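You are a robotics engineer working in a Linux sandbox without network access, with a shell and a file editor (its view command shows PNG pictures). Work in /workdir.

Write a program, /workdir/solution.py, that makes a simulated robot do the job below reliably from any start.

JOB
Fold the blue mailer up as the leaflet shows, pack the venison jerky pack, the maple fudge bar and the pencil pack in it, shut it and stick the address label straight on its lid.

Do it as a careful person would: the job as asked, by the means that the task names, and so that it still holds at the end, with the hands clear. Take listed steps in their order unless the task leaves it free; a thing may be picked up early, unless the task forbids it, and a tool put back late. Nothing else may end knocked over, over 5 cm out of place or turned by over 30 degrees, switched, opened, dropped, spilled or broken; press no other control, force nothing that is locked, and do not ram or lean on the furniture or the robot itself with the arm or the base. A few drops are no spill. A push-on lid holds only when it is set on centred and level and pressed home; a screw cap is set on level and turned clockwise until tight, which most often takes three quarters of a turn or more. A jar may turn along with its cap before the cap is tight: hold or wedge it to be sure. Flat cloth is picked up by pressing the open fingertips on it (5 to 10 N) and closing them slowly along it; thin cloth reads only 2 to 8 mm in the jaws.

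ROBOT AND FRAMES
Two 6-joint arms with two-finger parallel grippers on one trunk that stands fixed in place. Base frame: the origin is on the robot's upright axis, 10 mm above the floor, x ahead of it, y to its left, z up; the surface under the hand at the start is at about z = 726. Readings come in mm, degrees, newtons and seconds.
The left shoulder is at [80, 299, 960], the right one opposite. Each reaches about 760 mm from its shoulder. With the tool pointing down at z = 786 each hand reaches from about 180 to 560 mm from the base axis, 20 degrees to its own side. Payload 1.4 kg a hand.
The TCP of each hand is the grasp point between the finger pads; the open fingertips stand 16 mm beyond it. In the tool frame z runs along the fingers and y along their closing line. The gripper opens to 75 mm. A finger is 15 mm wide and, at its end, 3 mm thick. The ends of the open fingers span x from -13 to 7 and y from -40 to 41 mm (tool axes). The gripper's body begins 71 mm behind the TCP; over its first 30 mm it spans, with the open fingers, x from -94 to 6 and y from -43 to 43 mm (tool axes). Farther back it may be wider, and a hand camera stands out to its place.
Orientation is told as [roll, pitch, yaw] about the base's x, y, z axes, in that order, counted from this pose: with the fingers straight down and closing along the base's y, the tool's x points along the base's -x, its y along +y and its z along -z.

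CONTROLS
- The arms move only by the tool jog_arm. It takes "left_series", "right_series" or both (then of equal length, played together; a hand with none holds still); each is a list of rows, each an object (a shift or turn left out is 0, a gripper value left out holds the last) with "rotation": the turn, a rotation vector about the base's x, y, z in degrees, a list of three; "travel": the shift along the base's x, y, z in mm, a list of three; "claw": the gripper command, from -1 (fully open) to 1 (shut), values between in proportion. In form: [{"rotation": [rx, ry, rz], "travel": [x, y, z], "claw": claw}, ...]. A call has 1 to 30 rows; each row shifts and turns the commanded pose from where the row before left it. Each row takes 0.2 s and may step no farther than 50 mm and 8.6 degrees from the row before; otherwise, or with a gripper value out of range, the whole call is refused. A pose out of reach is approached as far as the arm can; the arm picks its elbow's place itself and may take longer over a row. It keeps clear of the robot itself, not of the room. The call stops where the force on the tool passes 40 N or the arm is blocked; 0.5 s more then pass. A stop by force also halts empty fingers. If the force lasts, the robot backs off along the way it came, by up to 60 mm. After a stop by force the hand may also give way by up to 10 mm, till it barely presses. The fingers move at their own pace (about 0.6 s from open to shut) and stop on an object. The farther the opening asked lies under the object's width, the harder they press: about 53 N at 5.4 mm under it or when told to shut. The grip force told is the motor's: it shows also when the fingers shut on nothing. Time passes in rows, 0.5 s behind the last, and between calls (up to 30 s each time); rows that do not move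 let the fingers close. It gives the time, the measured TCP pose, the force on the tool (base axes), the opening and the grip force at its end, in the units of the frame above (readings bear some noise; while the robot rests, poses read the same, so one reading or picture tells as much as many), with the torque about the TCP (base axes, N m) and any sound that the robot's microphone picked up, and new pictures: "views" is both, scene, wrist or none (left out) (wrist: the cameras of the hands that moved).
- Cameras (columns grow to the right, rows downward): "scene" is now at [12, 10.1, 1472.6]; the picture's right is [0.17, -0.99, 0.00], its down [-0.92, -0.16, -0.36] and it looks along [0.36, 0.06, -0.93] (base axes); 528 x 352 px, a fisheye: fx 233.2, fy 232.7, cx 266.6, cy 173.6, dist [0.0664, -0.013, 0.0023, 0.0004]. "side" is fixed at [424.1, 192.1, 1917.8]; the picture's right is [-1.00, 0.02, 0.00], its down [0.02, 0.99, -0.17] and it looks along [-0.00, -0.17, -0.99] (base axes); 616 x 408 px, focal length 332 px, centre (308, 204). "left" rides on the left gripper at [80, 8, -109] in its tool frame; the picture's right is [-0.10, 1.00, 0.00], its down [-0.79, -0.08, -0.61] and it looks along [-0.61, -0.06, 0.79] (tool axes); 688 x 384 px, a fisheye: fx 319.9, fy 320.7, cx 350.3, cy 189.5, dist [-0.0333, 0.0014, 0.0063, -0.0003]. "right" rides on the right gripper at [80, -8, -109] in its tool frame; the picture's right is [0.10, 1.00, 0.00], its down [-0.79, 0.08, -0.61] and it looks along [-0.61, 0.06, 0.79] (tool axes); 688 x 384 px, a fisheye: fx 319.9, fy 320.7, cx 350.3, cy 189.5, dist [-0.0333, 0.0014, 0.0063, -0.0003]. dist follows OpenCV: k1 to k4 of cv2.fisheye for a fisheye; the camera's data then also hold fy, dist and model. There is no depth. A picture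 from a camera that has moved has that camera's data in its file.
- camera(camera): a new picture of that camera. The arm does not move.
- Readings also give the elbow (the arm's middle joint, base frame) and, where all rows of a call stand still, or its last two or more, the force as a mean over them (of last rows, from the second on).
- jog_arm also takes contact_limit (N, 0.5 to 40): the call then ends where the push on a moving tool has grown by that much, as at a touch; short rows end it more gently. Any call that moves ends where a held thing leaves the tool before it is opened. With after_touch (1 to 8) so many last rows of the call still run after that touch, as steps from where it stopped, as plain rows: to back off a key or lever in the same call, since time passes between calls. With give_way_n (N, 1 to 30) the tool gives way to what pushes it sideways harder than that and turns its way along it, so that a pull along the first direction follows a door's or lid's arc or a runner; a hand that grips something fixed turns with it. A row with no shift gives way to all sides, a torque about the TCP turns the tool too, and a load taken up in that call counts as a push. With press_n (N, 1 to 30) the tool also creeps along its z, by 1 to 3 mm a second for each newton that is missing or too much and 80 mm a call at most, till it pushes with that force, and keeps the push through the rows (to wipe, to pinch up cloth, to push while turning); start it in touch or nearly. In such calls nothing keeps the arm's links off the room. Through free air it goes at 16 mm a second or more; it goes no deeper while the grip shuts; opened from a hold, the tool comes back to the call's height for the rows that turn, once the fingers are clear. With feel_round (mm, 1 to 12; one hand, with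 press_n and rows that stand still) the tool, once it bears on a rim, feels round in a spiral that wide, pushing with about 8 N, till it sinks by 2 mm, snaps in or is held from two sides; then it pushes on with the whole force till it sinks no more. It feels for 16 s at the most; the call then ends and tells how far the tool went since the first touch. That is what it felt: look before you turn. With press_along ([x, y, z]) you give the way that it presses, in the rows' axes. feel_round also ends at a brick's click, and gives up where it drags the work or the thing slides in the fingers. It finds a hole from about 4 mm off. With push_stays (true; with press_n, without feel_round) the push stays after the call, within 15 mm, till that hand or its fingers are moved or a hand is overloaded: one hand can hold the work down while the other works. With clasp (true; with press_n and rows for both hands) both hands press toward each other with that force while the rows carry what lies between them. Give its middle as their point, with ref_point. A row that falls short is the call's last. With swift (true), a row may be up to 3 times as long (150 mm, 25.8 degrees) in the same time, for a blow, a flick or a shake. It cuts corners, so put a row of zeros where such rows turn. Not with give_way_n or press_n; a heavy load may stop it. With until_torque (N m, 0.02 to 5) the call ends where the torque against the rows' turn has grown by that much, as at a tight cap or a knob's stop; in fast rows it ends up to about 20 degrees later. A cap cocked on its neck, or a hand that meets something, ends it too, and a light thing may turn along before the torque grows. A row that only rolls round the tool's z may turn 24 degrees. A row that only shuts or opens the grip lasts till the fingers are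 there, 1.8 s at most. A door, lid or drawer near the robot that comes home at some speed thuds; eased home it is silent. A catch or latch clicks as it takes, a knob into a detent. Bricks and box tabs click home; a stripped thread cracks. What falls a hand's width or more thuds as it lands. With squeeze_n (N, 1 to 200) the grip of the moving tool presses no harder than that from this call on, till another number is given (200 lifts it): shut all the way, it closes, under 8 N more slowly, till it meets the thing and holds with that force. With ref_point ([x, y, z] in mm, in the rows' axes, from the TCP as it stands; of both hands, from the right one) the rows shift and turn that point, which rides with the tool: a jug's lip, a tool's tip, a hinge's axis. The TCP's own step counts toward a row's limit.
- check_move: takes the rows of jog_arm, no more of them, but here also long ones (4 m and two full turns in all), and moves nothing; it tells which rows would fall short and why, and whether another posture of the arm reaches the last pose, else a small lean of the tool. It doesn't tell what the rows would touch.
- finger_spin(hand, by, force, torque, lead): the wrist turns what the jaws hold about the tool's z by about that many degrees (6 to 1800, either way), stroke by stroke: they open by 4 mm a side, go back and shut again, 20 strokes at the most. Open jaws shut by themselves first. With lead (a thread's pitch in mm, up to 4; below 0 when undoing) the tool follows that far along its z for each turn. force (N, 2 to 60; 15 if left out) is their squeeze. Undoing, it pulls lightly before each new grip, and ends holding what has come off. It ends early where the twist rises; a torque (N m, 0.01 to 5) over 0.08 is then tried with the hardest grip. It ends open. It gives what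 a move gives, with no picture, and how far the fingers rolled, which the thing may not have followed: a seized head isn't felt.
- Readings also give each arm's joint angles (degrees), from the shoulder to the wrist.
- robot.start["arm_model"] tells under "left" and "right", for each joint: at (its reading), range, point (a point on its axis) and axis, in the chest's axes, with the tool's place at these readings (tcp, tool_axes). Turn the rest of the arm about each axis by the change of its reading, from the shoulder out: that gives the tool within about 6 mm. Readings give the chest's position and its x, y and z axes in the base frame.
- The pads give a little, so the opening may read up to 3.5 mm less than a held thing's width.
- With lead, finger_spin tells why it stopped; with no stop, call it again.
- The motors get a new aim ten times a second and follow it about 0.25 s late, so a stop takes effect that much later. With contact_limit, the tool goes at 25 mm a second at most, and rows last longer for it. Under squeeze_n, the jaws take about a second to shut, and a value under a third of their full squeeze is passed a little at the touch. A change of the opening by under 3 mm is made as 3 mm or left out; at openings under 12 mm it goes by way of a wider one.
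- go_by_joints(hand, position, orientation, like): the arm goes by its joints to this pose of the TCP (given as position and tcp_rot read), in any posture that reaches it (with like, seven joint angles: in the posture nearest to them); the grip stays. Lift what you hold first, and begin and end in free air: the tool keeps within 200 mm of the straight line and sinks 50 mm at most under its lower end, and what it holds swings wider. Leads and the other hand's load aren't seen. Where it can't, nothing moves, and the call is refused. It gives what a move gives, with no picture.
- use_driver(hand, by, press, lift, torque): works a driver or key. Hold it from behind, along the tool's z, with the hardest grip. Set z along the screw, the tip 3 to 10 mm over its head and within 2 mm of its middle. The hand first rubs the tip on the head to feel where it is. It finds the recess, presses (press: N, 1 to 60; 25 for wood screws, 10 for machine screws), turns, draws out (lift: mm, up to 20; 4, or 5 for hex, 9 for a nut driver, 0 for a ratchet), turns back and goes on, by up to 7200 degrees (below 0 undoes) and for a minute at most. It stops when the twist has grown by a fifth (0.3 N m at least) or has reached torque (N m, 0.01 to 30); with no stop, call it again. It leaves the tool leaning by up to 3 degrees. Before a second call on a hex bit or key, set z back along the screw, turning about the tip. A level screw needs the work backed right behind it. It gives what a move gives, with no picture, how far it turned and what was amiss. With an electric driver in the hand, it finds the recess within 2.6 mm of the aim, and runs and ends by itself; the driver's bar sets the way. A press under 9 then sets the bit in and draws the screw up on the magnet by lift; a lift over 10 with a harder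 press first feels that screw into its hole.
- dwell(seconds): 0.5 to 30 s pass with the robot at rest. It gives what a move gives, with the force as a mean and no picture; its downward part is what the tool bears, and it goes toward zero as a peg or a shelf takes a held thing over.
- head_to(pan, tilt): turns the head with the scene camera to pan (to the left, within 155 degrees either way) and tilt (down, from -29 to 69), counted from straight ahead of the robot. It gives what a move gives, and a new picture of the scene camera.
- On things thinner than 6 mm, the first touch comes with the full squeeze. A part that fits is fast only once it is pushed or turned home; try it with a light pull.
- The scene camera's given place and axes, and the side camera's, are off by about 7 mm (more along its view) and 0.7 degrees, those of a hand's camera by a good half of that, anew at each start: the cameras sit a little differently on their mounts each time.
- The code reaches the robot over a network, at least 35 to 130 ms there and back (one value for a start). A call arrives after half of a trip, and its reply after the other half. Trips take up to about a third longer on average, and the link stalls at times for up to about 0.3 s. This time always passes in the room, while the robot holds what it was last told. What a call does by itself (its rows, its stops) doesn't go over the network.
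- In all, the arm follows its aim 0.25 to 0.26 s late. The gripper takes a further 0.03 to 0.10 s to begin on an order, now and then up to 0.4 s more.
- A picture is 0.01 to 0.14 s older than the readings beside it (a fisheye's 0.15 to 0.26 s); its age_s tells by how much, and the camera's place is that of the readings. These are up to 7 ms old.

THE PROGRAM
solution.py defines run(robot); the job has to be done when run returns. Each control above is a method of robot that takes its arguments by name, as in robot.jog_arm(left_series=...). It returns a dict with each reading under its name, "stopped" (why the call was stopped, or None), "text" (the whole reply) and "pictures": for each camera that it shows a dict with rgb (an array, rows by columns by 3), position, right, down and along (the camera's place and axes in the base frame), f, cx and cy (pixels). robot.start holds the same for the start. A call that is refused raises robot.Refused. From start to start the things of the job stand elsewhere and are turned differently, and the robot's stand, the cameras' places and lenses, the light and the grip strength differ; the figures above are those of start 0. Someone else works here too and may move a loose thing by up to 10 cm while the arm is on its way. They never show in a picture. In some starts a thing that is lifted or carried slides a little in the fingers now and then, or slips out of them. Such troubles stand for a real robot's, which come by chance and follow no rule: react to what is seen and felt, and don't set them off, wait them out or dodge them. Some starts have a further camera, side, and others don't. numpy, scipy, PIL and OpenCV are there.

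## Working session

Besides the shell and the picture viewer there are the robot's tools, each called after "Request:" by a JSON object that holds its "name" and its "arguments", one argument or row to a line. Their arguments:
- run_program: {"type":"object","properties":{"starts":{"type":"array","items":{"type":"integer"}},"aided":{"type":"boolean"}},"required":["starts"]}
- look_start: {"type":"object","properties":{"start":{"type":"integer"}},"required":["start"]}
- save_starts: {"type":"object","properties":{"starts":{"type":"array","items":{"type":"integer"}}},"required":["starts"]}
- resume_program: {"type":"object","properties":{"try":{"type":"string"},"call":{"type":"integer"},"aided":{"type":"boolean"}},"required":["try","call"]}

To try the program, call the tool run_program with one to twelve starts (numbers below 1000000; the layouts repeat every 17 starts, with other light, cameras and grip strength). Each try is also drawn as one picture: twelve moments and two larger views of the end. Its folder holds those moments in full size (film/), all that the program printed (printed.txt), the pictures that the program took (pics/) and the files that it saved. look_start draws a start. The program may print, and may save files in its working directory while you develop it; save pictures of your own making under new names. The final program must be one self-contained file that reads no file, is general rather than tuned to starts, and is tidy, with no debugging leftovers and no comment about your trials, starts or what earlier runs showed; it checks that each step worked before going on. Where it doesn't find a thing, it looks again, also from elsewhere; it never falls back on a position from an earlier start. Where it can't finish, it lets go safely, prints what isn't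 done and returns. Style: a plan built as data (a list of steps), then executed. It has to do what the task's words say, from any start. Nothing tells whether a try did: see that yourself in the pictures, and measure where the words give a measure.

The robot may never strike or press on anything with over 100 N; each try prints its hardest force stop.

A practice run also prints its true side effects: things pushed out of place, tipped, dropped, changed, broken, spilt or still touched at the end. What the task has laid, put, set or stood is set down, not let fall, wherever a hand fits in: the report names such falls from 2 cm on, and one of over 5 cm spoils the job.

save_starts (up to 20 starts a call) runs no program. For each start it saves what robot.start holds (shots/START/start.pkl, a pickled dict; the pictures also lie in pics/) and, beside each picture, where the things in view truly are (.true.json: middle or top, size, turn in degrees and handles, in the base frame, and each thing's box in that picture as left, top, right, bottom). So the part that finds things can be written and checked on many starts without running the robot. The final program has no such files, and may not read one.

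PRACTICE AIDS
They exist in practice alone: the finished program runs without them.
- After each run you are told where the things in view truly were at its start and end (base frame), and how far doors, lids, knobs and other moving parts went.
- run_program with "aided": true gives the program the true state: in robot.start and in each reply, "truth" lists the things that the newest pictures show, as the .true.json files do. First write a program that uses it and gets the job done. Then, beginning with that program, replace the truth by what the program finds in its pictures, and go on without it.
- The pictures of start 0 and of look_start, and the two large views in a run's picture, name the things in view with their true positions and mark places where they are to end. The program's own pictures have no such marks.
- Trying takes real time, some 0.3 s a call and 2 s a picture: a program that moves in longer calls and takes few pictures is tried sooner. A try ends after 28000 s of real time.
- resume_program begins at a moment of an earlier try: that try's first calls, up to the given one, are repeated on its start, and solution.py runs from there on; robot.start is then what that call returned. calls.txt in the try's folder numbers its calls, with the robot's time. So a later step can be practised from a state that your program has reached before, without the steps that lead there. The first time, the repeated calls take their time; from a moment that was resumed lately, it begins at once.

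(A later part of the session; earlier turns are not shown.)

```bash
cd /workdir && cat src/a_geom.py
```

```text
"""Fold the blue mailer, pack it, shut it and stick the address label on its lid.

Lengths are in mm, angles in degrees, forces in N.  Work on the mailer is written
in its own frame: u to the right, v toward the lid, z up from the table.
"""
import itertools
import re
from collections import namedtuple
from contextlib import suppress
from functools import lru_cache, partial

import cv2
import numpy as np
from scipy.ndimage import distance_transform_edt, map_coordinates
from scipy.optimize import least_squares, minimize
from scipy.spatial import cKDTree
from scipy.spatial.distance import cdist
from scipy.spatial.transform import Rotation

LEFT, HEAD, RIGHT = -1, 0, 1
SIDES = (LEFT, RIGHT)
NAME = {LEFT: "left", HEAD: "scene", RIGHT: "right"}
RAD = np.pi / 180


class Trouble(Exception):
    """A step did not have the effect that it should."""


# ---------------------------------------------------------------- geometry

def rot_x(a):
    c, s = np.cos(a * RAD), np.sin(a * RAD)
    return np.array([[1, 0, 0], [0, c, -s], [0, s, c]])


def rot_y(a):
    c, s = np.cos(a * RAD), np.sin(a * RAD)
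    return np.array([[c, 0, s], [0, 1, 0], [-s, 0, c]])


def rot_z(a):
    c, s = np.cos(a * RAD), np.sin(a * RAD)
    return np.array([[c, -s, 0], [s, c, 0], [0, 0, 1]])


def from_rotvec(vector):
    return cv2.Rodrigues(np.asarray(vector, float) * RAD)[0]


def to_rotvec(matrix):
    return Rotation.from_matrix(matrix).as_rotvec(degrees=True)


def norm(vectors):
    return np.linalg.norm(vectors, axis=-1)


def unit(vectors):
    return vectors / (norm(vectors)[..., None] + 1e-9)


def wrap(angle, period=360):
    return (angle + period / 2) % period - period / 2


def lattice(low, high, pitch):
    """Points that fill a box, its faces included."""
    return np.array(list(itertools.product(
        *[np.linspace(a, b, int(np.ceil((b - a) / pitch)) + 1) for a, b in zip(low, high)])))


def climb(merit, start, steps, tolerance):
    """The nearby point at which the merit is highest."""
    simplex = np.vstack([start, start + np.diag(steps)])
    options = {"initial_simplex": simplex, "xatol": tolerance, "fatol": np.inf, "maxfev": 150}
    return minimize(lambda point: -merit(point), start, method="Nelder-Mead", options=options).x


def turns(axes, points):
    """Twists (6 x n) of turning by one degree about each axis through its point."""
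    axes = np.atleast_2d(axes)
    return RAD * np.hstack([axes, np.cross(points, axes)]).T


def shifts(axes):
    """Twists (6 x n) of shifting by one mm along each axis."""
    return np.hstack([np.zeros_like(axes), axes]).T


class Frame:
    """An upright frame: its origin in the base frame and its turn about z."""

    def __init__(self, origin, yaw):
        self.origin, self.yaw, self.axes = np.array(origin, float), yaw, rot_z(yaw)

    def to_base(self, points):
        return self.origin + np.asarray(points, float) @ self.axes.T

    def to_local(self, points):
        return (points - self.origin) @ self.axes


# ---------------------------------------------------------------- the arms

TOOL_DOWN = np.diag([-1.0, 1, -1])
TIP = np.array([0, 0, 16.0])
CORNER = np.array([6, 0, 16.0])  # of the fingertips, on the camera's side
PALM = np.array([6, 0, -68.0])
WRIST = np.array([-44, 0, -166.3])
WRIST_LINK = (-44, 0, -240, 35)  # roughly, as a ball in the tool frame
JOINT_RANGE = np.array([[-148, 173], [-88, 118], [20, 175], [-88, 88], [2, 178], [-118, 118]])
MID_POSTURE = np.array([0, 20, 100, 60, 90, 0.0])
SERVO_LAG = np.array([0.08, 0.18, 0.2, 0.28, 0.32, 0.3])
SERVO_STIFFNESS = np.array([380, 380, 380, 21, 20, 18.0])  # N m / rad
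LINK_MASS = np.array([1.4, 1.0, 0.47, 0.4, 0.7])
PLATE = np.array([[-200, -420, 840], [165, 420, 895]])  # corners of the plate that bears the arms
Posture = namedtuple("Posture", "tcp rot points axes motor")


def shoulder(side):
    return np.array([60.0, -300 * side, 960])


def forward(side, q):
    trunk = rot_z(side * q[0])
    upper = trunk @ rot_y(q[1])
    fore = upper @ rot_y(q[2] - 90)
    wrist = fore @ rot_y(q[3] - 90)
    hand = wrist @ rot_x(side * (90 - q[4]))
    rot = hand @ rot_z(-side * q[5]) @ TOOL_DOWN
    points = np.cumsum([shoulder(side), 20 * trunk[:, 0], 264 * upper[:, 2],
                        fore @ [245, 0, 60], -74 * wrist[:, 2], np.zeros(3)], axis=0)
    axes = np.array([side * trunk[:, 2], *[trunk[:, 1]] * 3, -side * wrist[:, 0], -side * hand[:, 2]])
    return Posture(points[5] - rot @ WRIST, rot, points, axes, points[5] + 72 * wrist[:, 0])


def inverse(side, tcp, rot):
    """Joint angles for a tool pose (or many), and by about how many mm it stays within reach."""
    x, y, z = (tcp + rot @ WRIST - shoulder(side)).T
    azimuth = np.arctan2(y, x)
    along_x, along_y, upward = np.moveaxis(rot @ TOOL_DOWN, (-2, -1), (0, 1))
    ahead = np.cos(azimuth) * along_x + np.sin(azimuth) * along_y
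    aside = np.cos(azimuth) * along_y - np.sin(azimuth) * along_x
    pitch = np.arctan2(ahead[2], upward[2])
    out, up = np.hypot(x, y) - 20 + 74 * np.sin(pitch), z + 74 * np.cos(pitch)
    upper, fore = 264, np.hypot(245, 60)
    bend = np.arccos(np.clip((out ** 2 + up ** 2 - upper ** 2 - fore ** 2) / (2 * upper * fore), -1, 1))
    lift = np.arctan2(out, up) - np.arctan2(fore * np.sin(bend), upper + fore * np.cos(bend))
    elbow = bend + np.arctan2(60, 245)
    q = np.array([side * azimuth, lift, elbow, pitch - lift - elbow + np.pi,
                  np.arccos(-side * np.clip(aside[2], -1, 1)), -side * np.arctan2(aside[0], aside[1])]).T / RAD
    margin = np.minimum(q - JOINT_RANGE[:, 0], JOINT_RANGE[:, 1] - q).min(-1)
    return q, np.minimum(2 * margin, upper + fore - 1 - np.hypot(out, up))


def jacobian(posture):
    """Shift and turn of the tool per degree of each joint."""
    return np.vstack([RAD * np.cross(posture.axes, posture.tcp - posture.points).T, posture.axes.T])


def push_torques(posture, point, force):
    return np.cross(posture.axes, point - posture.points) @ force / 1000


def joint_loads(posture, force):
    """Torques on the joints from the arm's weight and from pushing with the fingertips."""
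    p = posture.points
    centres = np.vstack([(p[1:4] + p[2:5]) / 2, p[5] + np.outer([35, 85], posture.rot[:, 2])])
    loads = -push_torques(posture, posture.tcp, force)
    for j in range(1, 6):
        lever = LINK_MASS[j - 1:] @ (centres[j - 1:] - p[j])
        loads[j] += 9.81e-3 * (lever[0] * posture.axes[j, 1] - lever[1] * posture.axes[j, 0])
    return loads


@lru_cache(None)
def hand_balls(opening):
    """Balls (x, y, z, radius) in the tool frame that together cover the hand."""
    balls = [(82, 0, -125, 24), (45, 0, -125, 14), (20, 0, -125, 14), (-44, 0, -135, 44), (-44, 0, -175, 50)]
    for y in SIDES:
        for rise in (5, 18, 32, 47, 62, 77):
            half = np.interp(rise, [0, 16, 41, 86], [1, 2, 5.5, 12.5])
            balls += [(x, y * (opening / 2 + half), 16 - rise, 7 + half / 2)
                      for x in np.linspace(-1, -rise, 1 + rise // 15)]
        balls += [(x, y * reach, -90, 20) for x in (-12, -44, -76) for reach in (15, max(28, opening / 2 + 4))]
    return np.array(balls)


def placed(balls, origin, axes):
    return np.c_[origin + balls[:, :3] @ axes.T, balls[:, 3]]


def arm_balls(posture, hand):
    p = posture.points
    links = np.vstack([np.linspace(p[j], p[j + 1], 7) for j in (1, 2, 3)])[2:]
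    return np.vstack([placed(hand, posture.tcp, posture.rot), np.c_[links, np.full(len(links), 52)], [*posture.motor, 35]])


def hold_rot(turn=0.0, front=0.0, right=0.0):
    """Tool axes in a work frame: the camera looks from the front at no turn, and
    the wrist leans to the front and to the right by the given angles."""
    return rot_x(front) @ rot_y(right) @ rot_z(turn + 90) @ TOOL_DOWN


# ---------------------------------------------------------------- the mailer

CARD = 2.4
Panel = namedtuple("Panel", "parent pivot axis outline cut")


def mailer_panels():
    """The blank's panels.  An outline runs anticlockwise; 'c' marks its cut edges."""
    def across(*half):
        return [*half, *[(-u, v) for u, v in reversed(half)]]

    middle = {
        "base": (None, (0, 0), (0, 0), across((98.2, -59), (98.2, 59)), "...."),
        "front": ("base", (0, -59), (-1, 0), across((96, -131.5), (96, -59)), "...c"),
        "back": ("base", (0, 59), (1, 0), across((96, 59), (96, 132)), "...."),
        "lid": ("back", (0, 132), (1, 0), across((88, 132), (88, 246.5)), "...."),
        "tuck": ("lid", (0, 246.5), (1, 0), across((82.3, 246.5), (82.3, 291), (77.5, 305), (63, 311.7)), "ccccccc."),
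    }
    paired = {
        "front ear": ("front", 95, [(95, -129.4), (124, -128.3), (150, -114), (150, -60.4), (95, -60.4)], "cccc."),
        "back ear": ("back", 95, [(95, 60.4), (150, 60.4), (150, 114), (124, 128.3), (95, 129.4)], "cccc."),
        "wing": ("lid", 87, [(87, 134), (97, 136), (110, 141.5), (122, 149.5), (138, 166), (151, 184),
                             (151, 218), (87, 239.7)], "ccccccc."),
        "outer": ("base", 98.2, [(98.2, -60.4), (171.2, -60.4), (171.2, 60.4), (98.2, 60.4)], "c.c."),
        "ridge": ("outer", 171.2, [(171.2, -60.4), (178, -56), (178, 56), (171.2, 60.4)], "c.c."),
        "inner": ("ridge", 178, [(178, -56), (248.3, -53.5), (248.3, 53.5), (178, 56)], "ccc."),
    }
    panels = {name: Panel(parent, np.array([*pivot, 0.0]), np.array([*axis, 0.0]), np.array(outline), cut)
              for name, (parent, pivot, axis, outline, cut) in middle.items()}
    for side, (name, (parent, u, outline, cut)) in itertools.product(SIDES, paired.items()):
        if side == LEFT:
            outline, cut = [(-a, b) for a, b in reversed(outline)], cut[-2::-1] + cut[-1]
        panels[name, side] = Panel((parent, side) if parent in paired else parent, np.array([side * u, 0.0, 0]),
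                                   np.array([0.0, -side, 0]), np.array(outline), cut)
    return panels


PANELS = mailer_panels()
PARTS = list(PANELS)
COVERS = {"base": lattice([-62, -20, 0], [62, 34, 50], 130),  # where the packs and the label come to hide the blue
          "lid": lattice([-16, 142, -2], [58, 240, -2], 130)}


def edge_samples():
    """Points along all panel edges: panel number, place, outward normal, whether cut."""
    rows = []
    for number, (name, panel) in enumerate(PANELS.items()):
        for a, b, kind in zip(panel.outline, np.roll(panel.outline, -1, axis=0), panel.cut):
            length, (du, dv) = norm(b - a), unit(b - a)
            for s in np.linspace(3.5, length - 3.5, int(length / 5.5)) if length > 10 else ():
                u, v = a + s * np.array([du, dv])
                notch = name == "front" and abs(u) < 13
                tab = abs(u) > 247 and 19 < abs(v) < 45
                if not (notch or tab):
                    rows.append((number, u, v, 0, dv, -du, 0, kind == "c"))
    rows = np.array(rows)
    return rows[:, 0].astype(int), rows[:, 1:4], rows[:, 4:7], rows[:, 7] > 0


EDGE_PANEL, EDGE_POINT, EDGE_NORMAL, EDGE_CUT = edge_samples()


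def panel_poses(frame, angles):
    """For each panel the turn and shift that take the flat blank's points to the base frame."""
    rots, offsets = [frame.axes], [frame.origin + [0, 0, CARD / 2]]
    for name, angle in zip(PARTS[1:], angles):
        panel = PANELS[name]
        parent = PARTS.index(panel.parent)
        fold = from_rotvec(panel.axis * angle)
        rots.append(rots[parent] @ fold)
        offsets.append(offsets[parent] + rots[parent] @ (panel.pivot - fold @ panel.pivot))
    return np.array(rots), np.array(offsets)


def card_points(rots, offsets):
    """Points spread over all panels."""
    points = []
    for panel, rot, offset in zip(PANELS.values(), rots, offsets):
        low, high = panel.outline.min(0), panel.outline.max(0)
        points.append(offset + lattice(low, high, 14) @ rot[:, :2].T)
    return np.vstack(points)


def card_depth(eye, rays, rots, offsets):
    """How far each ray goes till it meets a panel; infinite where it meets none."""
    depth = np.full(len(rays), np.inf)
    for panel, rot, offset in zip(PANELS.values(), rots, offsets):
        start, way = (eye - offset) @ rot, rays @ rot
        along = -start[2] / (way[:, 2] + 1e-12)
        hit = start[:2] + along[:, None] * way[:, :2]
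        sides = np.roll(panel.outline, -1, axis=0) - panel.outline
        outward = sides[:, ::-1] * [1, -1]
        inside = (hit @ outward.T <= (panel.outline * outward).sum(1)).all(1) & (along > 0)
        depth = np.where(inside, np.minimum(depth, along), depth)
    return depth
```

```bash
cd /workdir && cat src/b_see.py
```

```text
# ---------------------------------------------------------------- pictures

MAP_PITCH = 4.0
MAP = np.dstack(np.meshgrid(np.arange(100, 900, MAP_PITCH), np.arange(-720, 720, MAP_PITCH), 0, indexing="ij"))


def grown(mask, pixels):
    """The mask grown by so many pixels, or shrunk where that is negative."""
    kernel = cv2.getStructuringElement(cv2.MORPH_ELLIPSE, (2 * abs(pixels) + 1,) * 2)
    return (cv2.dilate if pixels > 0 else cv2.erode)(np.uint8(mask), kernel) > 0


class View:
    """One picture, with the camera's place as far as it is known."""

    def __init__(self, side, picture, reading=None, push=None, cast=1.0):
        self.side, self.picture, self.reading, self.push = side, picture, reading, push
        gains = np.array([cast, 1, 1 / cast])
        self.rgb = cv2.GaussianBlur(np.float32(np.minimum(picture["rgb"] * gains, 255 * gains.min())), (0, 0), 0.6)
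        red, blue = self.rgb[..., 0], self.rgb[..., 2]
        self.contrast = blue - red
        self.blueness = self.contrast / (blue + red + 20)
        self.focal = np.array([picture["f"], picture.get("fy", picture["f"])])
        self.centre = np.array([picture["cx"], picture["cy"]])
        self.lens = np.r_[picture["dist"][::-1], 1]
        self.wobble = np.zeros(6)
        self.eye, self.axes = given_pose(picture)

    def project(self, points):
        local = (points - self.eye) @ self.axes
        radius = norm(local[..., :2]) + 1e-9
        angle = np.minimum(np.arctan2(radius, local[..., 2]), 1.6)
        return self.centre + self.focal * local[..., :2] * (angle * np.polyval(self.lens, angle ** 2) / radius)[..., None]

    def rays(self, pixels):
        flat = (pixels - self.centre) / self.focal
        table = np.linspace(0, 1.6, 200)
        angle = np.interp(norm(flat), table * np.polyval(self.lens, table ** 2), table)[..., None]
        return np.concatenate([unit(flat) * np.sin(angle), np.cos(angle)], axis=-1) @ self.axes.T

    def on_level(self, pixels, z):
        rays = self.rays(pixels)
        return self.eye + rays * (z - self.eye[2]) / np.minimum(rays[..., 2:], -1e-3)

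    def sample(self, image, pixels):
        return map_coordinates(image, [pixels[..., 1], pixels[..., 0]], order=1, mode="nearest")

    def mask_robot(self, balls):
        """Mark the pixels that show the room and not the robot, and of those the card's."""
        rows, columns = self.contrast.shape
        pixels = np.dstack(np.meshgrid(np.arange(1.5, columns, 4), np.arange(1.5, rows, 4)))
        rays = self.rays(pixels)
        centres = balls[:, :3] - self.eye
        far = norm(centres) > balls[:, 3] + 30
        cones = np.sqrt(1 - (balls[far, 3] / norm(centres[far])) ** 2)
        clear = (rays @ unit(centres[far]).T < cones).all(-1) & (norm(pixels - self.centre) < columns / 2)
        if self.eye[2] > PLATE[0, 2]:
            clear &= self.on_level(pixels, PLATE[0, 2] + 35 * (self.side == HEAD))[..., 0] > PLATE[1, 0]
        self.clear = np.kron(cv2.erode(np.uint8(clear), np.ones((3, 3))), np.ones((4, 4))) > 0
        _, patches, stats, _ = cv2.connectedComponentsWithStats(np.uint8(self.blueness > 0.19))
        areas = np.r_[0, stats[1:, cv2.CC_STAT_AREA]]
        self.card = (areas > areas.max() / 12)[patches] & self.clear

    def shows(self, points):
        pixels = self.project(points)
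        framed = ((pixels > 5) & (pixels < np.array(self.clear.shape[::-1]) - 6)).all(-1)
        return framed & (self.sample(np.uint8(self.clear), pixels) > 0)

    def colour_cast(self):
        """The gain of red over blue that gives the card its usual colour."""
        blue = self.blueness[self.card]
        return float(np.exp(np.arctanh(np.median(blue)) - np.arctanh(0.33))) if len(blue) > 2000 else 1.0

    def from_above(self, image, z):
        """The image as a map of the level z, and where the map is valid."""
        points = MAP + [0, 0, z]
        return cv2.remap(image, np.float32(self.project(points)), None, cv2.INTER_LINEAR), self.shows(points)

    def outline_mask(self, rots, offsets):
        mask = np.zeros(self.contrast.shape, np.uint8)
        for panel, rot, offset in zip(PANELS.values(), rots, offsets):
            corners = self.project(offset + panel.outline @ rot[:, :2].T)
            cv2.fillPoly(mask, [np.int32(corners * 16)], 1, shift=4)
        return mask > 0

    def expected_blue(self, rots, offsets):
        covered = np.zeros(self.contrast.shape, np.uint8)
        for part, corners in COVERS.items():
            pixels = self.project(offsets[PARTS.index(part)] + corners @ rots[PARTS.index(part)].T)
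            cv2.fillConvexPoly(covered, cv2.convexHull(np.int32(pixels)), 1)
        return self.outline_mask(rots, offsets) & self.clear & (self.card | (covered == 0))

    def match_edges(self, rots, offsets, reach):
        """Look up to `reach` pixels across each visible card edge for where the blue ends.

        Returns the samples' numbers, their places, the pixels gained per mm of their
        shift, and the pixels to the edge found (NaN where there is none).
        """
        rot = rots[EDGE_PANEL]
        middle = offsets[EDGE_PANEL] + np.einsum("nij,nj->ni", rot, EDGE_POINT)
        outward = np.einsum("nij,nj->ni", rot, EDGE_NORMAL)
        sight = unit(middle - self.eye)
        facing = -(sight * rot[:, :, 2]).sum(1)
        across = unit(np.cross(sight, np.cross(rot[:, :, 2], outward))) * np.sign(facing)[:, None]
        face = rot[:, :, 2] * np.sign(facing)[:, None]
        points = middle + CARD / 2 * np.where(EDGE_CUT[:, None], face, across)
        pixels = self.project(points)
        slope = np.stack([self.project(points + step) - pixels for step in np.eye(3)], axis=-1)
        along = np.einsum("nij,nj->ni", slope, np.cross(rot[:, :, 2], outward))
        normal = unit(along[:, ::-1] * [1, -1])
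        normal *= np.sign(np.einsum("ni,nij,nj->n", normal, slope, across))[:, None]
        gain = np.einsum("ni,nij->nj", normal, slope)
        scale = norm(gain)

        def depth_at(pixels_out):
            return card_depth(self.eye, unit(middle + across * (pixels_out / scale)[:, None] - self.eye), rots, offsets)

        rim = -CARD * scale * (face * across).sum(1) * EDGE_CUT
        free = np.isinf(depth_at(0.5 * scale)) & np.isinf(depth_at(CARD * scale + 2))
        on_card = ~free & (rim > 0.9) & (depth_at(0 * scale) > norm(middle - self.eye) - 4)
        backed = np.isfinite(depth_at(-np.maximum(rim, 0) / 2 - 3))
        index = np.flatnonzero((free | on_card) & backed & self.shows(points))

        steps = np.arange(-reach - 3, reach + 3.1, 0.5)
        line = pixels[index, None] + steps[:, None] * normal[index, None]
        blueness = self.sample(self.blueness, line)
        fall = -np.gradient(self.sample(self.contrast, line), axis=1)
        before, peak, after = fall[:, 5:-7], fall[:, 6:-6], fall[:, 7:-5]
        inner, outer = blueness[:, 1:-11], np.minimum(blueness[:, 8:-4], blueness[:, 10:-2])
        limit = np.where(free[index, None], 0.3 * inner, inner - 0.12)
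        valid = (inner > 0.17) & (outer < limit) & (peak > 1.5) & (peak >= before) & (peak > after)
        places = steps[6:-6] + 0.25 * (before - after) / np.minimum(before - 2 * peak + after, -1e-3)
        places += np.where(free, 0, np.hypot(rim / 2, 0.9) - rim / 2)[index, None]
        best = np.where(valid, abs(places), np.inf).argmin(1)
        found = np.where(valid.any(1), places[np.arange(len(index)), best], np.nan)
        return index, points[index], gain[index], found


def given_pose(picture):
    axes = Rotation.from_matrix(np.array([picture["right"], picture["down"], picture["along"]]).T)
    return np.array(picture["position"], float), axes.as_matrix()


# ---------------------------------------------------------------- what is where

class Belief:
    """A Kalman filter over the errors of arms and cameras and the state of the mailer.

    Each camera has 28 entries: the 21 errors of its arm (see error_terms), the shift
    and turn of its mount and the bias of its edges.  They are followed by the
    mailer's x, y, z and yaw and by the angles of its creases.
    """
    CAMERA = 28
    POSE = 3 * CAMERA
    CREASES = POSE + 4
    SIZE = CREASES + len(PARTS) - 1
    WOBBLE = np.array([0.8, 0.8, 0.8, 0.18, 0.18, 0.18])

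    def __init__(self, mounts):
        self.mounts = mounts
        self.mean = np.r_[np.zeros(self.POSE), 360, 0, 735, -90, np.zeros(len(PARTS) - 1)]
        hand = np.r_[0.4, 0.4, 0.7, 3.5, 1.2, 2.5, 0.01, 0.02, 0.06, 0.15, 0.3, 0.2, 0.01, 0.01, 0.01, 0.08, 0.08, 0.08,
                     4, 4, 3, 3, 3, 6, 0.5, 0.5, 0.5, 0.2]
        head = np.r_[np.ones(21), 6, 6, 12, 0.7, 0.7, 0.7, 0.2]
        spread = np.diag(np.r_[hand, head, hand, 30, 30, 30, 5, np.full(len(PARTS) - 1, 0.05)])
        for side in SIDES:
            first = self.CAMERA * (side + 1)
            self.mean[first + 6:first + 18] = 0, 0.04, 0.11, 0.22, 0.1, 0.1, 0, 0, 0, 0.08, 0.07, 0.05
            spread[first + 18:first + 21, first:first + 6] = -jacobian(forward(side, MID_POSTURE))[:3] * hand[:6]
        self.cov = spread @ spread.T

    @property
    def frame(self):
        return Frame(self.mean[self.POSE:self.POSE + 3], self.mean[self.POSE + 3])

    @property
    def table(self):
        return self.mean[self.POSE + 2]

    def slot(self, part):
        return self.CREASES + PARTS.index(part) - 1

    def angle(self, part):
        return self.mean[self.slot(part)]

    def poses(self):
        return panel_poses(self.frame, self.mean[self.CREASES:])

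    def assume(self, slot, value, doubt):
        self.mean[slot] = value
        self.cov[slot, :] = self.cov[:, slot] = 0
        self.cov[slot, slot] = doubt ** 2

    def expect(self, part, angle, doubt):
        self.assume(self.slot(part), angle, doubt)

    def expect_at(self, frame, doubt=8.0):
        for k, value, scale in ((0, frame.origin[0], 1), (1, frame.origin[1], 1), (3, frame.yaw, 0.4)):
            self.assume(self.POSE + k, value, doubt * scale)

    def loosen(self, place, angle):
        self.expect_at(self.frame, place)
        for part in PARTS[1:]:
            self.expect(part, self.angle(part), angle if abs(self.angle(part)) > 3 else 0.5)

    def fix_errors(self):
        for slot in [*range(self.POSE), self.POSE + 2]:
            self.assume(slot, self.mean[slot], 1e-3)

    def errors(self, side):
        return self.mean[self.CAMERA * (side + 1):][:self.CAMERA]

    def error_terms(self, side, joints, push):
        """How much each joint is ahead of its reading per unit of each error: per joint
        an offset, a bend under load and a play, and then a shift of the whole hand."""
        arm = forward(side, joints)
        loads = joint_loads(arm, push)
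        shift = np.linalg.pinv(jacobian(arm))[:, :3]
        shift /= max(1, abs(shift @ self.errors(side)[18:21]).max() / 8.6)
        return np.hstack([np.eye(6), np.diag(loads), np.diag(np.tanh(loads / 0.05)), shift])

    def to_reading(self, side, joints, push):
        return joints - self.error_terms(side, joints, push) @ self.errors(side)[:21]

    def from_reading(self, side, reading, push):
        joints = reading
        for _ in range(6):
            joints = joints + reading - self.to_reading(side, joints, push)
        return joints

    def place(self, view):
        """Put the view's camera where it is believed to be; returns its twist per entry."""
        own, twists = self.errors(view.side), np.zeros((6, self.CAMERA))
        if view.side == HEAD:
            eye, axes = given_pose(view.picture)
        else:
            joints = self.from_reading(view.side, view.reading, view.push)
            arm = forward(view.side, joints)
            eye, axes = arm.tcp + arm.rot @ self.mounts[view.side][0], arm.rot @ self.mounts[view.side][1]
            twists[:, :21] = turns(arm.axes, arm.points) @ self.error_terms(view.side, joints, view.push)
        mount = own[21:27] + view.wobble
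        view.eye, view.axes = eye + axes @ mount[:3], axes @ from_rotvec(mount[3:])
        twists[:, 21:27] = np.hstack([shifts(axes.T), turns(axes.T, view.eye)])
        return twists

    def search(self, view, yaws):
        """Put the mailer where its outline covers the blue of the picture best; returns how well."""
        score = np.float32(np.where(view.card, 1, -1) * view.clear)
        score = cv2.copyMakeBorder(score, *[80] * 4, cv2.BORDER_CONSTANT)
        frame = self.frame
        for turns_tried in (yaws, np.arange(-12, 13, 3), np.arange(-3, 4)):
            found = []
            for yaw in frame.yaw + np.array(turns_tried):
                mask = np.uint8(view.outline_mask(*panel_poses(Frame(frame.origin, yaw), self.mean[self.CREASES:])))
                x, y, width, height = cv2.boundingRect(mask)
                match = cv2.matchTemplate(score, np.float32(mask[y:y + height, x:x + width]), cv2.TM_CCORR)
                _, best, _, corner = cv2.minMaxLoc(match)
                found.append((best / mask.sum(), yaw, np.subtract(corner, (x + 80, y + 80))))
            share, yaw, shift = max(found, key=lambda entry: entry[0])
            frame = Frame(view.on_level(view.project(frame.origin) + shift, self.table), wrap(yaw + 90) - 90)
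        self.expect_at(frame, 15)
        return share

    def agreement(self, views):
        """The share of the blue and of the mailer's outline that lie on each other."""
        poses = self.poses()
        masks = [(view.expected_blue(*poses), view.card) for view in views]
        return (sum((a & b).sum() for a, b in masks) + 500) / (sum((a | b).sum() for a, b in masks) + 500)

    def scan(self, views, part, angles):
        """Set a crease to the angle that the pictures bear out best."""
        expected, scores = self.angle(part), []
        for angle in angles:
            self.mean[self.slot(part)] = angle
            found = np.concatenate([view.match_edges(*self.poses(), 3)[3] for view in views])
            edges = np.nansum(1.3 - (found / 4) ** 2) - 0.3 * len(found)
            scores.append(edges + 1000 * self.agreement(views) - 0.05 * abs(angle - expected))
        self.expect(part, angles[np.argmax(scores)], 4)

    def panel_twists(self, rots, offsets):
        twists = np.zeros((len(PARTS), 6, self.SIZE - self.POSE))
        twists[0, :, :4] = np.hstack([shifts(np.eye(3)), turns([0, 0, 1.0], offsets[0])])
        for k, panel in enumerate(PANELS.values()):
            if panel.parent:
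                twists[k] = twists[PARTS.index(panel.parent)]
                twists[k, :, 3 + k] = turns(rots[k] @ panel.axis, offsets[k] + rots[k] @ panel.pivot)[:, 0]
        return twists

    def update(self, views, reach=16.0):
        """Fit the state to the card's edges in the views; returns the share of edges that fit."""
        prior = np.r_[self.mean, np.zeros(6 * len(views))]
        firmness = np.diag(np.r_[np.zeros(self.SIZE), np.tile(self.WOBBLE ** -2, len(views))])
        firmness[:self.SIZE, :self.SIZE] = np.linalg.inv(self.cov)
        state = np.concatenate([self.mean] + [view.wobble for view in views])
        for pixels in np.r_[reach, np.geomspace(reach, 2.5, int(2.5 * np.log(reach / 2.5)) + 2), 2.5]:
            rots, offsets = self.poses()
            panel_twists = self.panel_twists(rots, offsets)
            normal, pull = firmness.copy(), firmness @ (prior - state)
            fits = []
            for number, view in enumerate(views):
                camera_twists = self.place(view)
                index, points, gain, found = view.match_edges(
                    rots, offsets, max(2, pixels / 3) if view.side == HEAD else pixels)
                miss = found - self.errors(view.side)[27]
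                noise = np.hypot(0.4, 0.5 * norm(gain))
                fits.append(abs(miss) < 2.5 * noise)
                wrench = np.hstack([np.cross(points, gain), gain])
                first = self.CAMERA * (view.side + 1)
                slopes = np.zeros((len(index), len(state)))
                slopes[:, first:first + self.CAMERA] = -wrench @ camera_twists
                slopes[:, first + 27] = 1
                slopes[:, self.POSE:self.SIZE] = np.einsum("ni,nij->nj", wrench, panel_twists[EDGE_PANEL[index]])
                slopes[:, self.SIZE + 6 * number:][:, :6] = slopes[:, first + 21:first + 27]
                spread = np.maximum(noise, pixels / (12 if view.side == HEAD else 4))
                weight = np.nan_to_num(0.3 / (spread ** 2 + miss ** 2 / 2))
                normal += slopes.T @ (slopes * weight[:, None])
                pull += slopes.T @ (weight * np.nan_to_num(miss))
            state += np.linalg.solve(normal, pull)
            self.mean = state[:self.SIZE].copy()
            for view, wobble in zip(views, state[self.SIZE:].reshape(-1, 6)):
                view.wobble = wobble.copy()
        self.cov = np.linalg.inv(normal)[:self.SIZE, :self.SIZE]
        for view in views:
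            self.place(view)
        fits = np.concatenate(fits)
        return fits.sum() / max(len(fits), 30)

    def try_update(self, views, reach, least):
        """Update, but only if at least that share of the edges then fits."""
        before = self.mean.copy(), self.cov
        fitted = self.update(views, reach) >= least
        if not fitted:
            self.mean, self.cov = before
        return fitted


def read_pose(reply, side):
    rot = Rotation.from_euler("xyz", reply[NAME[side] + "_tcp_rot"], degrees=True).as_matrix() @ TOOL_DOWN
    return np.array(reply[NAME[side] + "_position"], float), rot
```

```bash
cd /workdir && cat src/c_move.py src/d_things.py
```

```text
# ---------------------------------------------------------------- motion

UP = np.array([0, 0, 1.0])
NO_PUSH = np.zeros(3)
NO_LOAD = np.zeros((0, 4))
OPEN = 75

# Where a point of the tool is to go, and how hard it is to push there.  What is left out stays.
Aim = namedtuple("Aim", "side at rot jaws point push pace rows", defaults=(None, None, None, None, None, 30, 1))
Row = namedtuple("Row", "reading push jaws point")


def down(force):
    return np.array([0, 0, -force])


def backed(aim, distance, **more):
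    """The aim, drawn back along the fingers."""
    return aim._replace(at=aim.at - distance * aim.rot[:, 2], **more)


class Clutter:
    """The things on the table, given as a map of their heights, and the plate that bears the arms."""

    def __init__(self, heights, table):
        self.heights, self.corner, self.pitch = heights, MAP[0, 0] + [0, 0, table], 2 * MAP_PITCH
        solid = heights[::2, ::2, None] > np.arange(0, 400, self.pitch)
        self.field = np.full(solid.shape, 400.0)
        if solid.any():
            self.field = self.pitch * (distance_transform_edt(~solid) - distance_transform_edt(solid) + solid)

    def distance(self, points):
        """Negative inside a thing."""
        beyond = np.maximum(PLATE[0] - points, points - PLATE[1])
        plate = norm(np.maximum(beyond, 0)) + np.minimum(beyond.max(1), 0) - 12
        return np.minimum(plate, map_coordinates(self.field, (points - self.corner).T / self.pitch, order=1, mode="nearest"))


class Arm:
    """What one arm was last asked to do, and the commands that make it do so."""

    def __init__(self, side, reply):
        self.side = side
        self.jaws = reply[NAME[side] + "_grip_width"]
        self.read(reply)
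        self.wanted = Row(self.reading, NO_PUSH, self.jaws, TIP)
        self.lead = np.zeros(6)
        self.sent = self.pose

    def read(self, reply):
        self.pose = read_pose(reply, self.side)
        self.reading = inverse(self.side, *self.pose)[0]
        self.opening = reply[NAME[self.side] + "_grip_width"]
        self.force = np.array(reply[NAME[self.side] + "_ft_force"])
        self.torque = np.array(reply[NAME[self.side] + "_ft_torque"])

    def give_in(self):
        """After a stop the robot holds the pose that it reads."""
        self.wanted = self.wanted._replace(reading=self.reading, push=NO_PUSH)
        self.sent, self.lead, self.jaws = self.pose, np.zeros(6), None

    @property
    def lag(self):
        """The way from where the hand is to where it should be."""
        return forward(self.side, self.wanted.reading).tcp - self.pose[0]

    def command(self, row):
        """The pose to command so that the soft joints come to the row's pose with its push."""
        arm = forward(self.side, row.reading)
        torques = push_torques(arm, arm.tcp + arm.rot @ row.point, row.push)
        self.lead = np.clip(self.lead + (row.reading - self.wanted.reading) / 2, -SERVO_LAG, SERVO_LAG)
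        return forward(self.side, row.reading + self.lead + torques / SERVO_STIFFNESS / RAD)[:2]

    def step(self, row):
        """One row of jog_arm toward the given one, and whether it gets there."""
        tcp, rot = self.command(row)
        travel, rotation = tcp - self.sent[0], to_rotvec(rot @ self.sent[1].T)
        excess = max(1, norm(travel) / 49, norm(rotation) / 8.4)
        travel, rotation = travel / excess, rotation / excess
        self.sent, self.wanted = (self.sent[0] + travel, from_rotvec(rotation) @ self.sent[1]), row
        step = {"travel": travel.tolist(), "rotation": rotation.tolist()}
        if row.jaws != self.jaws:
            self.jaws, step["claw"] = row.jaws, float(np.clip(1 - 2 * row.jaws / OPEN, -1, 1))
        return step, excess == 1


class Rig:
    """Both arms and the cameras, moved in true coordinates."""

    def __init__(self, robot):
        self.robot = robot
        self.arms = {side: Arm(side, robot.start) for side in SIDES}
        mounts = {}
        for side, arm in self.arms.items():
            eye, axes = given_pose(robot.start["pictures"][NAME[side]])
            mounts[side] = (eye - arm.pose[0]) @ arm.pose[1], arm.pose[1].T @ axes
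        self.belief = Belief(mounts)
        self.casts = dict.fromkeys(NAME, 1.0)
        self.clutter = Clutter(np.zeros(MAP.shape[:2]), 0)
        self.clicks = 0
        self.random = np.random.default_rng(0)

    def call(self, control, **arguments):
        try:
            reply = getattr(self.robot, control)(**arguments)
        except self.robot.Refused as refusal:
            raise Trouble(f"{control} was refused: {refusal}")
        if "left_position" in reply:
            for arm in self.arms.values():
                arm.read(reply)
        self.clicks += str(reply.get("heard")).count("click")
        return reply

    def posture(self, side):
        arm = self.arms[side]
        return forward(side, self.belief.from_reading(side, arm.reading, arm.wanted.push))

    def balls(self, side):
        return arm_balls(self.posture(side), hand_balls(round(self.arms[side].opening)))

    def place_of(self, side, frame=None):
        arm = self.posture(side)
        return (frame or self.belief.frame).to_local(arm.tcp + arm.rot @ self.arms[side].wanted.point)

    def picture(self, side):
        picture = self.call("camera", camera=NAME[side])["pictures"][NAME[side]]
        arm = self.arms.get(side)
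        view = View(side, picture, arm and arm.reading, arm and arm.wanted.push, self.casts[side])
        self.belief.place(view)
        view.mask_robot(np.vstack([self.balls(LEFT), self.balls(RIGHT)]))
        return view

    def play(self, rows, **options):
        """Send rows, each a dict by side.  Where a call merely ends early or falls short, it is taken up again."""
        rows, hitches = list(rows), 0
        while rows:
            series, numbers, done = {side: [] for row in rows for side in row}, [], 0
            while done < len(rows) and len(numbers) < 30:
                steps = {side: self.arms[side].step(rows[done].get(side, self.arms[side].wanted)) for side in series}
                for side in series:
                    series[side].append(steps[side][0])
                numbers.append(done)
                done += all(arrived for _, arrived in steps.values())
            reply = self.call("jog_arm", **{NAME[side] + "_series": series[side] for side in series}, **options)
            if reply["stopped"] or "out of reach" in reply["text"]:
                hitches += 1
                for side in SIDES if "force" in str(reply["stopped"]) else series:
                    self.arms[side].give_in()
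                let_go = re.search(r"stopped in row (\d+).*held thing left", reply["text"])
                if hitches > 3 or reply["stopped"] and not let_go:
                    raise Trouble(reply["stopped"] or "a pose was out of reach")
                done = numbers[:int(let_go[1]) if let_go else None][-1]
            rows = rows[done:]

    def settle(self, side):
        """Bring the arm's commanded pose back to the one on record, from which stops and pressing take it."""
        tcp, rot = self.arms[side].sent
        self.call("go_by_joints", hand=NAME[side], position=tcp.tolist(),
                  orientation=Rotation.from_matrix(rot @ TOOL_DOWN).as_euler("xyz", degrees=True).tolist())

    def resolve(self, aim, last, frame):
        """An aim's start and end in the base frame, each as place of the point, axes and push."""
        point = last.point if aim.point is None else np.array(aim.point, float)
        arm = forward(aim.side, self.belief.from_reading(aim.side, last.reading, last.push))
        start = arm.tcp + arm.rot @ point, arm.rot, last.push
        end = (start[0] if aim.at is None else frame.to_base(aim.at),
               start[1] if aim.rot is None else frame.axes @ aim.rot,
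               start[2] if aim.push is None else frame.axes @ aim.push)
        return start, end, last._replace(point=point, jaws=last.jaws if aim.jaws is None else aim.jaws)

    def rows_for(self, steps, frame):
        """Rows for straight moves through the steps, and the least margin of the joints."""
        last = {side: arm.wanted for side, arm in self.arms.items()}
        rows, margins = [], []
        for step in steps:
            aims = [step] if isinstance(step, Aim) else step
            legs = [(aim, *self.resolve(aim, last[aim.side], frame)) for aim in aims]
            count = int(np.ceil(max(
                max(aim.rows, norm(b[0] - a[0]) / aim.pace, norm(to_rotvec(b[1] @ a[1].T)) / 6, norm(b[2] - a[2]) / 9)
                for aim, a, b, _ in legs) - 0.02))
            for share in np.arange(1, count + 1) / count:
                for aim, a, b, row in legs:
                    rot = from_rotvec(share * to_rotvec(b[1] @ a[1].T)) @ a[1]
                    place, push = a[0] + share * (b[0] - a[0]), a[2] + share * (b[2] - a[2])
                    joints, margin = inverse(aim.side, place - rot @ row.point, rot)
                    last[aim.side] = row._replace(reading=self.belief.to_reading(aim.side, joints, push), push=push)
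                    margins.append(margin)
                rows.append({aim.side: last[aim.side] for aim in aims})
        return rows, min(margins)

    def move(self, *steps, frame=None, **options):
        """Go straight through the steps; a step is an aim, or a list of aims for both hands."""
        rows, margin = self.rows_for(steps, frame or self.belief.frame)
        if margin < -1:
            raise Trouble("a move would leave the arm's reach")
        self.play(rows, **options)

    def clearance_test(self, side, opening, load=NO_LOAD):
        """A function that tells how far the arm stays from everything at given joint angles."""
        card, others = cKDTree(card_points(*self.belief.poses())), self.balls(-side)
        hand = np.vstack([hand_balls(round(opening)), load])

        def clearance(joints):
            balls = arm_balls(forward(side, joints), hand)
            centres = balls[:, :3]
            distances = (card.query(centres, distance_upper_bound=120)[0], self.clutter.distance(centres),
                         centres[:, 2] - self.belief.table, (cdist(centres, others[:, :3]) - others[:, 3]).min(1) - 10)
            return (distances - balls[:, 3]).min()

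        return clearance

    def route(self, side, goal, clearance, room):
        """Joint angles, row by row, of a way that keeps `room` from everything."""
        limits = JOINT_RANGE.T + [[4], [-4]]
        corners = np.linspace(self.belief.from_reading(side, self.arms[side].wanted.reading, NO_PUSH), goal, 4)
        at_start, at_goal = clearance(corners[0]), clearance(goal)
        best = None
        for attempt in range(300):
            trial = corners.copy()
            if attempt:
                which = (slice(1, 2), slice(2, 3), slice(1, 3))[attempt % 3]
                trial[which] = np.clip(trial[which] + self.random.normal(0, self.random.uniform(3, 22), 6), *limits)
            way = np.vstack([joint_steps(side, a, b) for a, b in zip(trial, trial[1:])])
            gone = np.cumsum(abs(np.diff(way, axis=0, prepend=trial[:1])).max(1))
            needed = np.minimum(room, np.minimum(at_start + gone, at_goal + gone[-1] - gone) - 4)
            lack = np.maximum(needed - [clearance(joints) for joints in way], 0)
            cost = 4 * lack.sum() + 0.5 * gone[-1]
            if best is None or cost < best[0]:
                best, corners = (cost, way, lack.max()), trial
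            if best[2] < 2 + attempt / 30:
                return best[1]
        raise Trouble("there is no free way for the arm")

    def travel(self, *aims, frame=None, room=25, load=NO_LOAD):
        """Take hands through free air to their aims, one after the other."""
        for aim in aims:
            arm = self.arms[aim.side]
            _, (place, rot, _), row = self.resolve(aim, arm.wanted, frame or self.belief.frame)
            goal, margin = inverse(aim.side, place - rot @ row.point, rot)
            if margin < -1:
                raise Trouble("a pose is out of reach")
            way = self.route(aim.side, goal, self.clearance_test(aim.side, max(row.jaws, arm.opening), load), room)
            readings = [self.belief.to_reading(aim.side, joints, NO_PUSH) for joints in [*way, goal, goal]]
            self.play({aim.side: row._replace(reading=reading, push=NO_PUSH)} for reading in readings)
            if norm(arm.lag) > 7:
                self.settle(aim.side)


def joint_steps(side, start, end):
    """Joint angles after start, up to end, about a brisk row apart."""
    poses = [forward(side, joints) for joints in np.linspace(start, end, 4)]
    rows = max(max(norm(b.tcp - a.tcp) / 40, norm(cv2.Rodrigues(b.rot @ a.rot.T)[0].T)[0] / (7.5 * RAD))
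               for a, b in zip(poses, poses[1:]))
    return np.linspace(start, end, int(3 * rows) + 2)[1:]


# ---------------------------------------------------------------- the other things

Thing = namedtuple("Thing", "name size hues saturation", defaults=(None, None))
PACKS = [Thing("venison jerky pack", (118, 46, 16), (4, 29), 0.33),
         Thing("maple fudge bar", (100, 42, 16), (36, 66), 0.45),
         Thing("pencil pack", (95, 46, 16), (90, 170), 0.2)]
LABEL = Thing("address label", (62, 85))
TRAY_FLOOR, TRAY_HEIGHT = 4, 20
LABEL_LEVEL, FEEDER_HEIGHT = 74, 82
FEEDER = [-58, -48], [75, 110]  # corners of the feeder in the frame of its label


def hsv(rgb):
    return cv2.split(cv2.cvtColor(rgb / 255, cv2.COLOR_RGB2HSV))


def patches(mask):
    """The mask's connected parts, the largest first."""
    count, numbers = cv2.connectedComponents(np.uint8(mask))
    return sorted((numbers == number for number in range(1, count)), key=np.sum, reverse=True)


def filled(mask):
    return cv2.fillConvexPoly(np.uint8(mask), cv2.convexHull(cv2.findNonZero(np.uint8(mask))), 1) > 0


def region(frame, low, high):
    """The part of the map that a rectangle in this frame covers."""
    local = frame.to_local(MAP)[..., :2]
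    return ((local > low) & (local < high)).all(-1)


def table_layout(view, belief):
    """The outline of the table's top, and all that is on it but the mailer."""
    rgb, shown = view.from_above(view.rgb, belief.table)
    card = grown(view.from_above(np.uint8(view.outline_mask(*belief.poses())), belief.table)[0], 3)
    shown &= ~card
    hue, saturation, value = hsv(rgb)
    beside = grown(card, 10) & shown
    value, saturation = value / np.median(value[beside]), saturation / np.median(saturation[beside])
    wood = shown & (abs(hue - np.median(hue[beside])) < 20) & (abs(saturation - 1.1) < 0.55) & (value > 0.72)
    white = shown & (saturation < 1) & (value > 0.9)
    top = filled(patches(grown(grown(wood | white | card, -6), 6))[0] & ~card)
    things = grown(grown(shown & ~wood & top, -1), 1)
    grey = (value < 0.8) & (np.ptp(rgb, axis=-1) < 0.3 * rgb.max(-1) + 5)
    feeder = filled(patches(grown(grown(things & grey & (MAP[..., 0] < 650), -2), 2))[0])
    label = find_label(view, belief.table + LABEL_LEVEL, grown(feeder, 15))
    if label:
        feeder |= region(label, *FEEDER)
    things &= ~grown(feeder, 4)
    printed = grown(things & (rgb.min(-1) < 0.8 * np.median(rgb.min(-1)[beside])) & grown(top, -5), -1)
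    heights = FEEDER_HEIGHT * feeder
    for patch in patches(things & grown(printed, 24)):  # white that is far from any print is glare
        if (patch & printed).sum() > 120:
            upright = patch[-10:].any()  # what stands up hides the table behind it
            heights = np.maximum(heights, 260 * filled(patch) if upright else TRAY_HEIGHT * filled(patch & grown(printed, 12)))
    return cv2.convexHull(np.float32(MAP[top][:, :2])), Clutter(heights, belief.table)


def within(outline, point):
    """How far a point lies inside an outline."""
    return cv2.pointPolygonTest(outline, (float(point[0]), float(point[1])), True)


def pack_colour(view, pack, share=1.0):
    """Where the picture has the pack's hue and at least this share of its least saturation."""
    hue, saturation, value = hsv(view.rgb)
    mask = (hue > pack.hues[0]) & (hue < pack.hues[1]) & (saturation > share * pack.saturation) & (value > 0.12)
    return np.uint8(grown(grown(grown(mask & view.clear, 2), -3), 1))


def pack_outlines(view, pack):
    """Outlines of distinct, mostly unhidden patches of the pack's colour, each with its saturation."""
    in_the_open = grown(np.pad(view.clear, 1), -2)[1:-1, 1:-1]
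    for share in (1.2, 1, 0.8, 0.62):  # bright light pales the colours
        for contour in cv2.findContours(pack_colour(view, pack, share), cv2.RETR_EXTERNAL, cv2.CHAIN_APPROX_NONE)[0]:
            pixels = contour[:, 0]
            inside = cv2.fillPoly(np.zeros(in_the_open.shape, np.uint8), [pixels], 1) > 0
            saturation = np.percentile(hsv(view.rgb[None, inside])[1], 70)
            if saturation > 1.25 * share * pack.saturation and in_the_open[pixels[:, 1], pixels[:, 0]].mean() > 0.6:
                yield pixels, saturation


def find_pack(view, pack, foot, table):
    """The frame of a pack that lies flat on this level, or None."""
    length, width, height = pack.size
    corners = lattice([-length / 2, -width / 2, 0], [length / 2, width / 2, height], 25)
    ways = np.array([rot_z(angle)[:2, 0] for angle in range(0, 360, 10)]).T
    found = []
    for pixels, saturation in pack_outlines(view, pack):
        outline = np.float32(view.on_level(pixels, foot + height / 2)[:, :2])
        (x, y), (a, b), yaw = cv2.minAreaRect(outline)
        if not (0.7 < max(a, b) / length < 1.4 and 0.45 < cv2.contourArea(outline) / (length * width) < 2.2):
            continue
        scale = np.sqrt(cv2.contourArea(pixels) / cv2.contourArea(outline))
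        extents = (pixels @ ways).max(0) + 0.5

        def misses(pose):
            return ((view.project(Frame([*pose[:2], foot], pose[2]).to_base(corners)) @ ways).max(0) - extents) / scale

        fit = least_squares(misses, [x, y, yaw + 90 * (b > a)], loss="soft_l1", f_scale=2)
        steep = unit(view.eye - [x, y, foot])[2] > 0.6
        if steep and np.mean(abs(fit.fun)) < 3 + 1.5 / scale and within(table, fit.x) > 15:
            found.append((np.mean(abs(fit.fun)) - 15 * saturation, *fit.x))
    if not found:
        return None
    _, x, y, yaw = min(found)
    return Frame([x, y, foot], yaw)


def find_label(view, level, where):
    """The frame of the label, whose far part lies on something dark at this level, or None."""
    width, length = LABEL.size
    light = view.rgb[..., 0] / np.percentile(view.rgb[..., 0][view.clear], 95)
    image, shown = view.from_above(np.float32(light), level)
    darkest, brightest = image * shown, np.maximum(image, np.float32(~shown))
    reach = 20
    around = MAP[:2 * reach + 1, :2 * reach + 1] - MAP[reach, reach]
    found = []
    for yaw in range(-170, -9, 8):
        u, v, _ = np.moveaxis(around @ rot_z(yaw), -1, 0)
        beyond = np.maximum(abs(u) - width / 2, abs(v) - length / 2)
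        border = (beyond > 1) & (beyond < 16) & (v > -8)
        inside = cv2.filter2D(darkest, -1, (beyond < 0) / np.sum(beyond < 0))
        outside = [cv2.filter2D(brightest, -1, border * part / np.sum(border * part)) for part in (u < -30, u > 30, v > 40)]
        _, best, _, (column, row) = cv2.minMaxLoc(inside - np.max(outside, axis=0), np.uint8(shown & where))
        found.append((best, *MAP[row, column, :2], yaw))
    rim = np.array([(s * width / 2, v, 0, s, 0, 0) for s in SIDES for v in np.arange(-6, 40, 3)]
                   + [(u, length / 2, 0, 0, 1, 0) for u in np.arange(-27, 28, 3)])

    def steps(pose, blur):
        frame = Frame([*pose[:2], level], pose[2])
        offsets = np.linspace(-blur, blur, 8)
        pixels = view.project(frame.to_base(rim[:, None, :3] + offsets[:, None] * rim[:, None, 3:]))
        return view.sample(light, pixels) @ -np.sign(offsets) / 4

    pose = np.array(max(found)[1:])
    for blur in (8, 3):
        pose = climb(lambda trial: steps(trial, blur).mean(), pose, [3, 3, 4], 0.1)
    return Frame([*pose[:2], level], pose[2]) if np.percentile(steps(pose, 7), 25) > 0.2 else None
```

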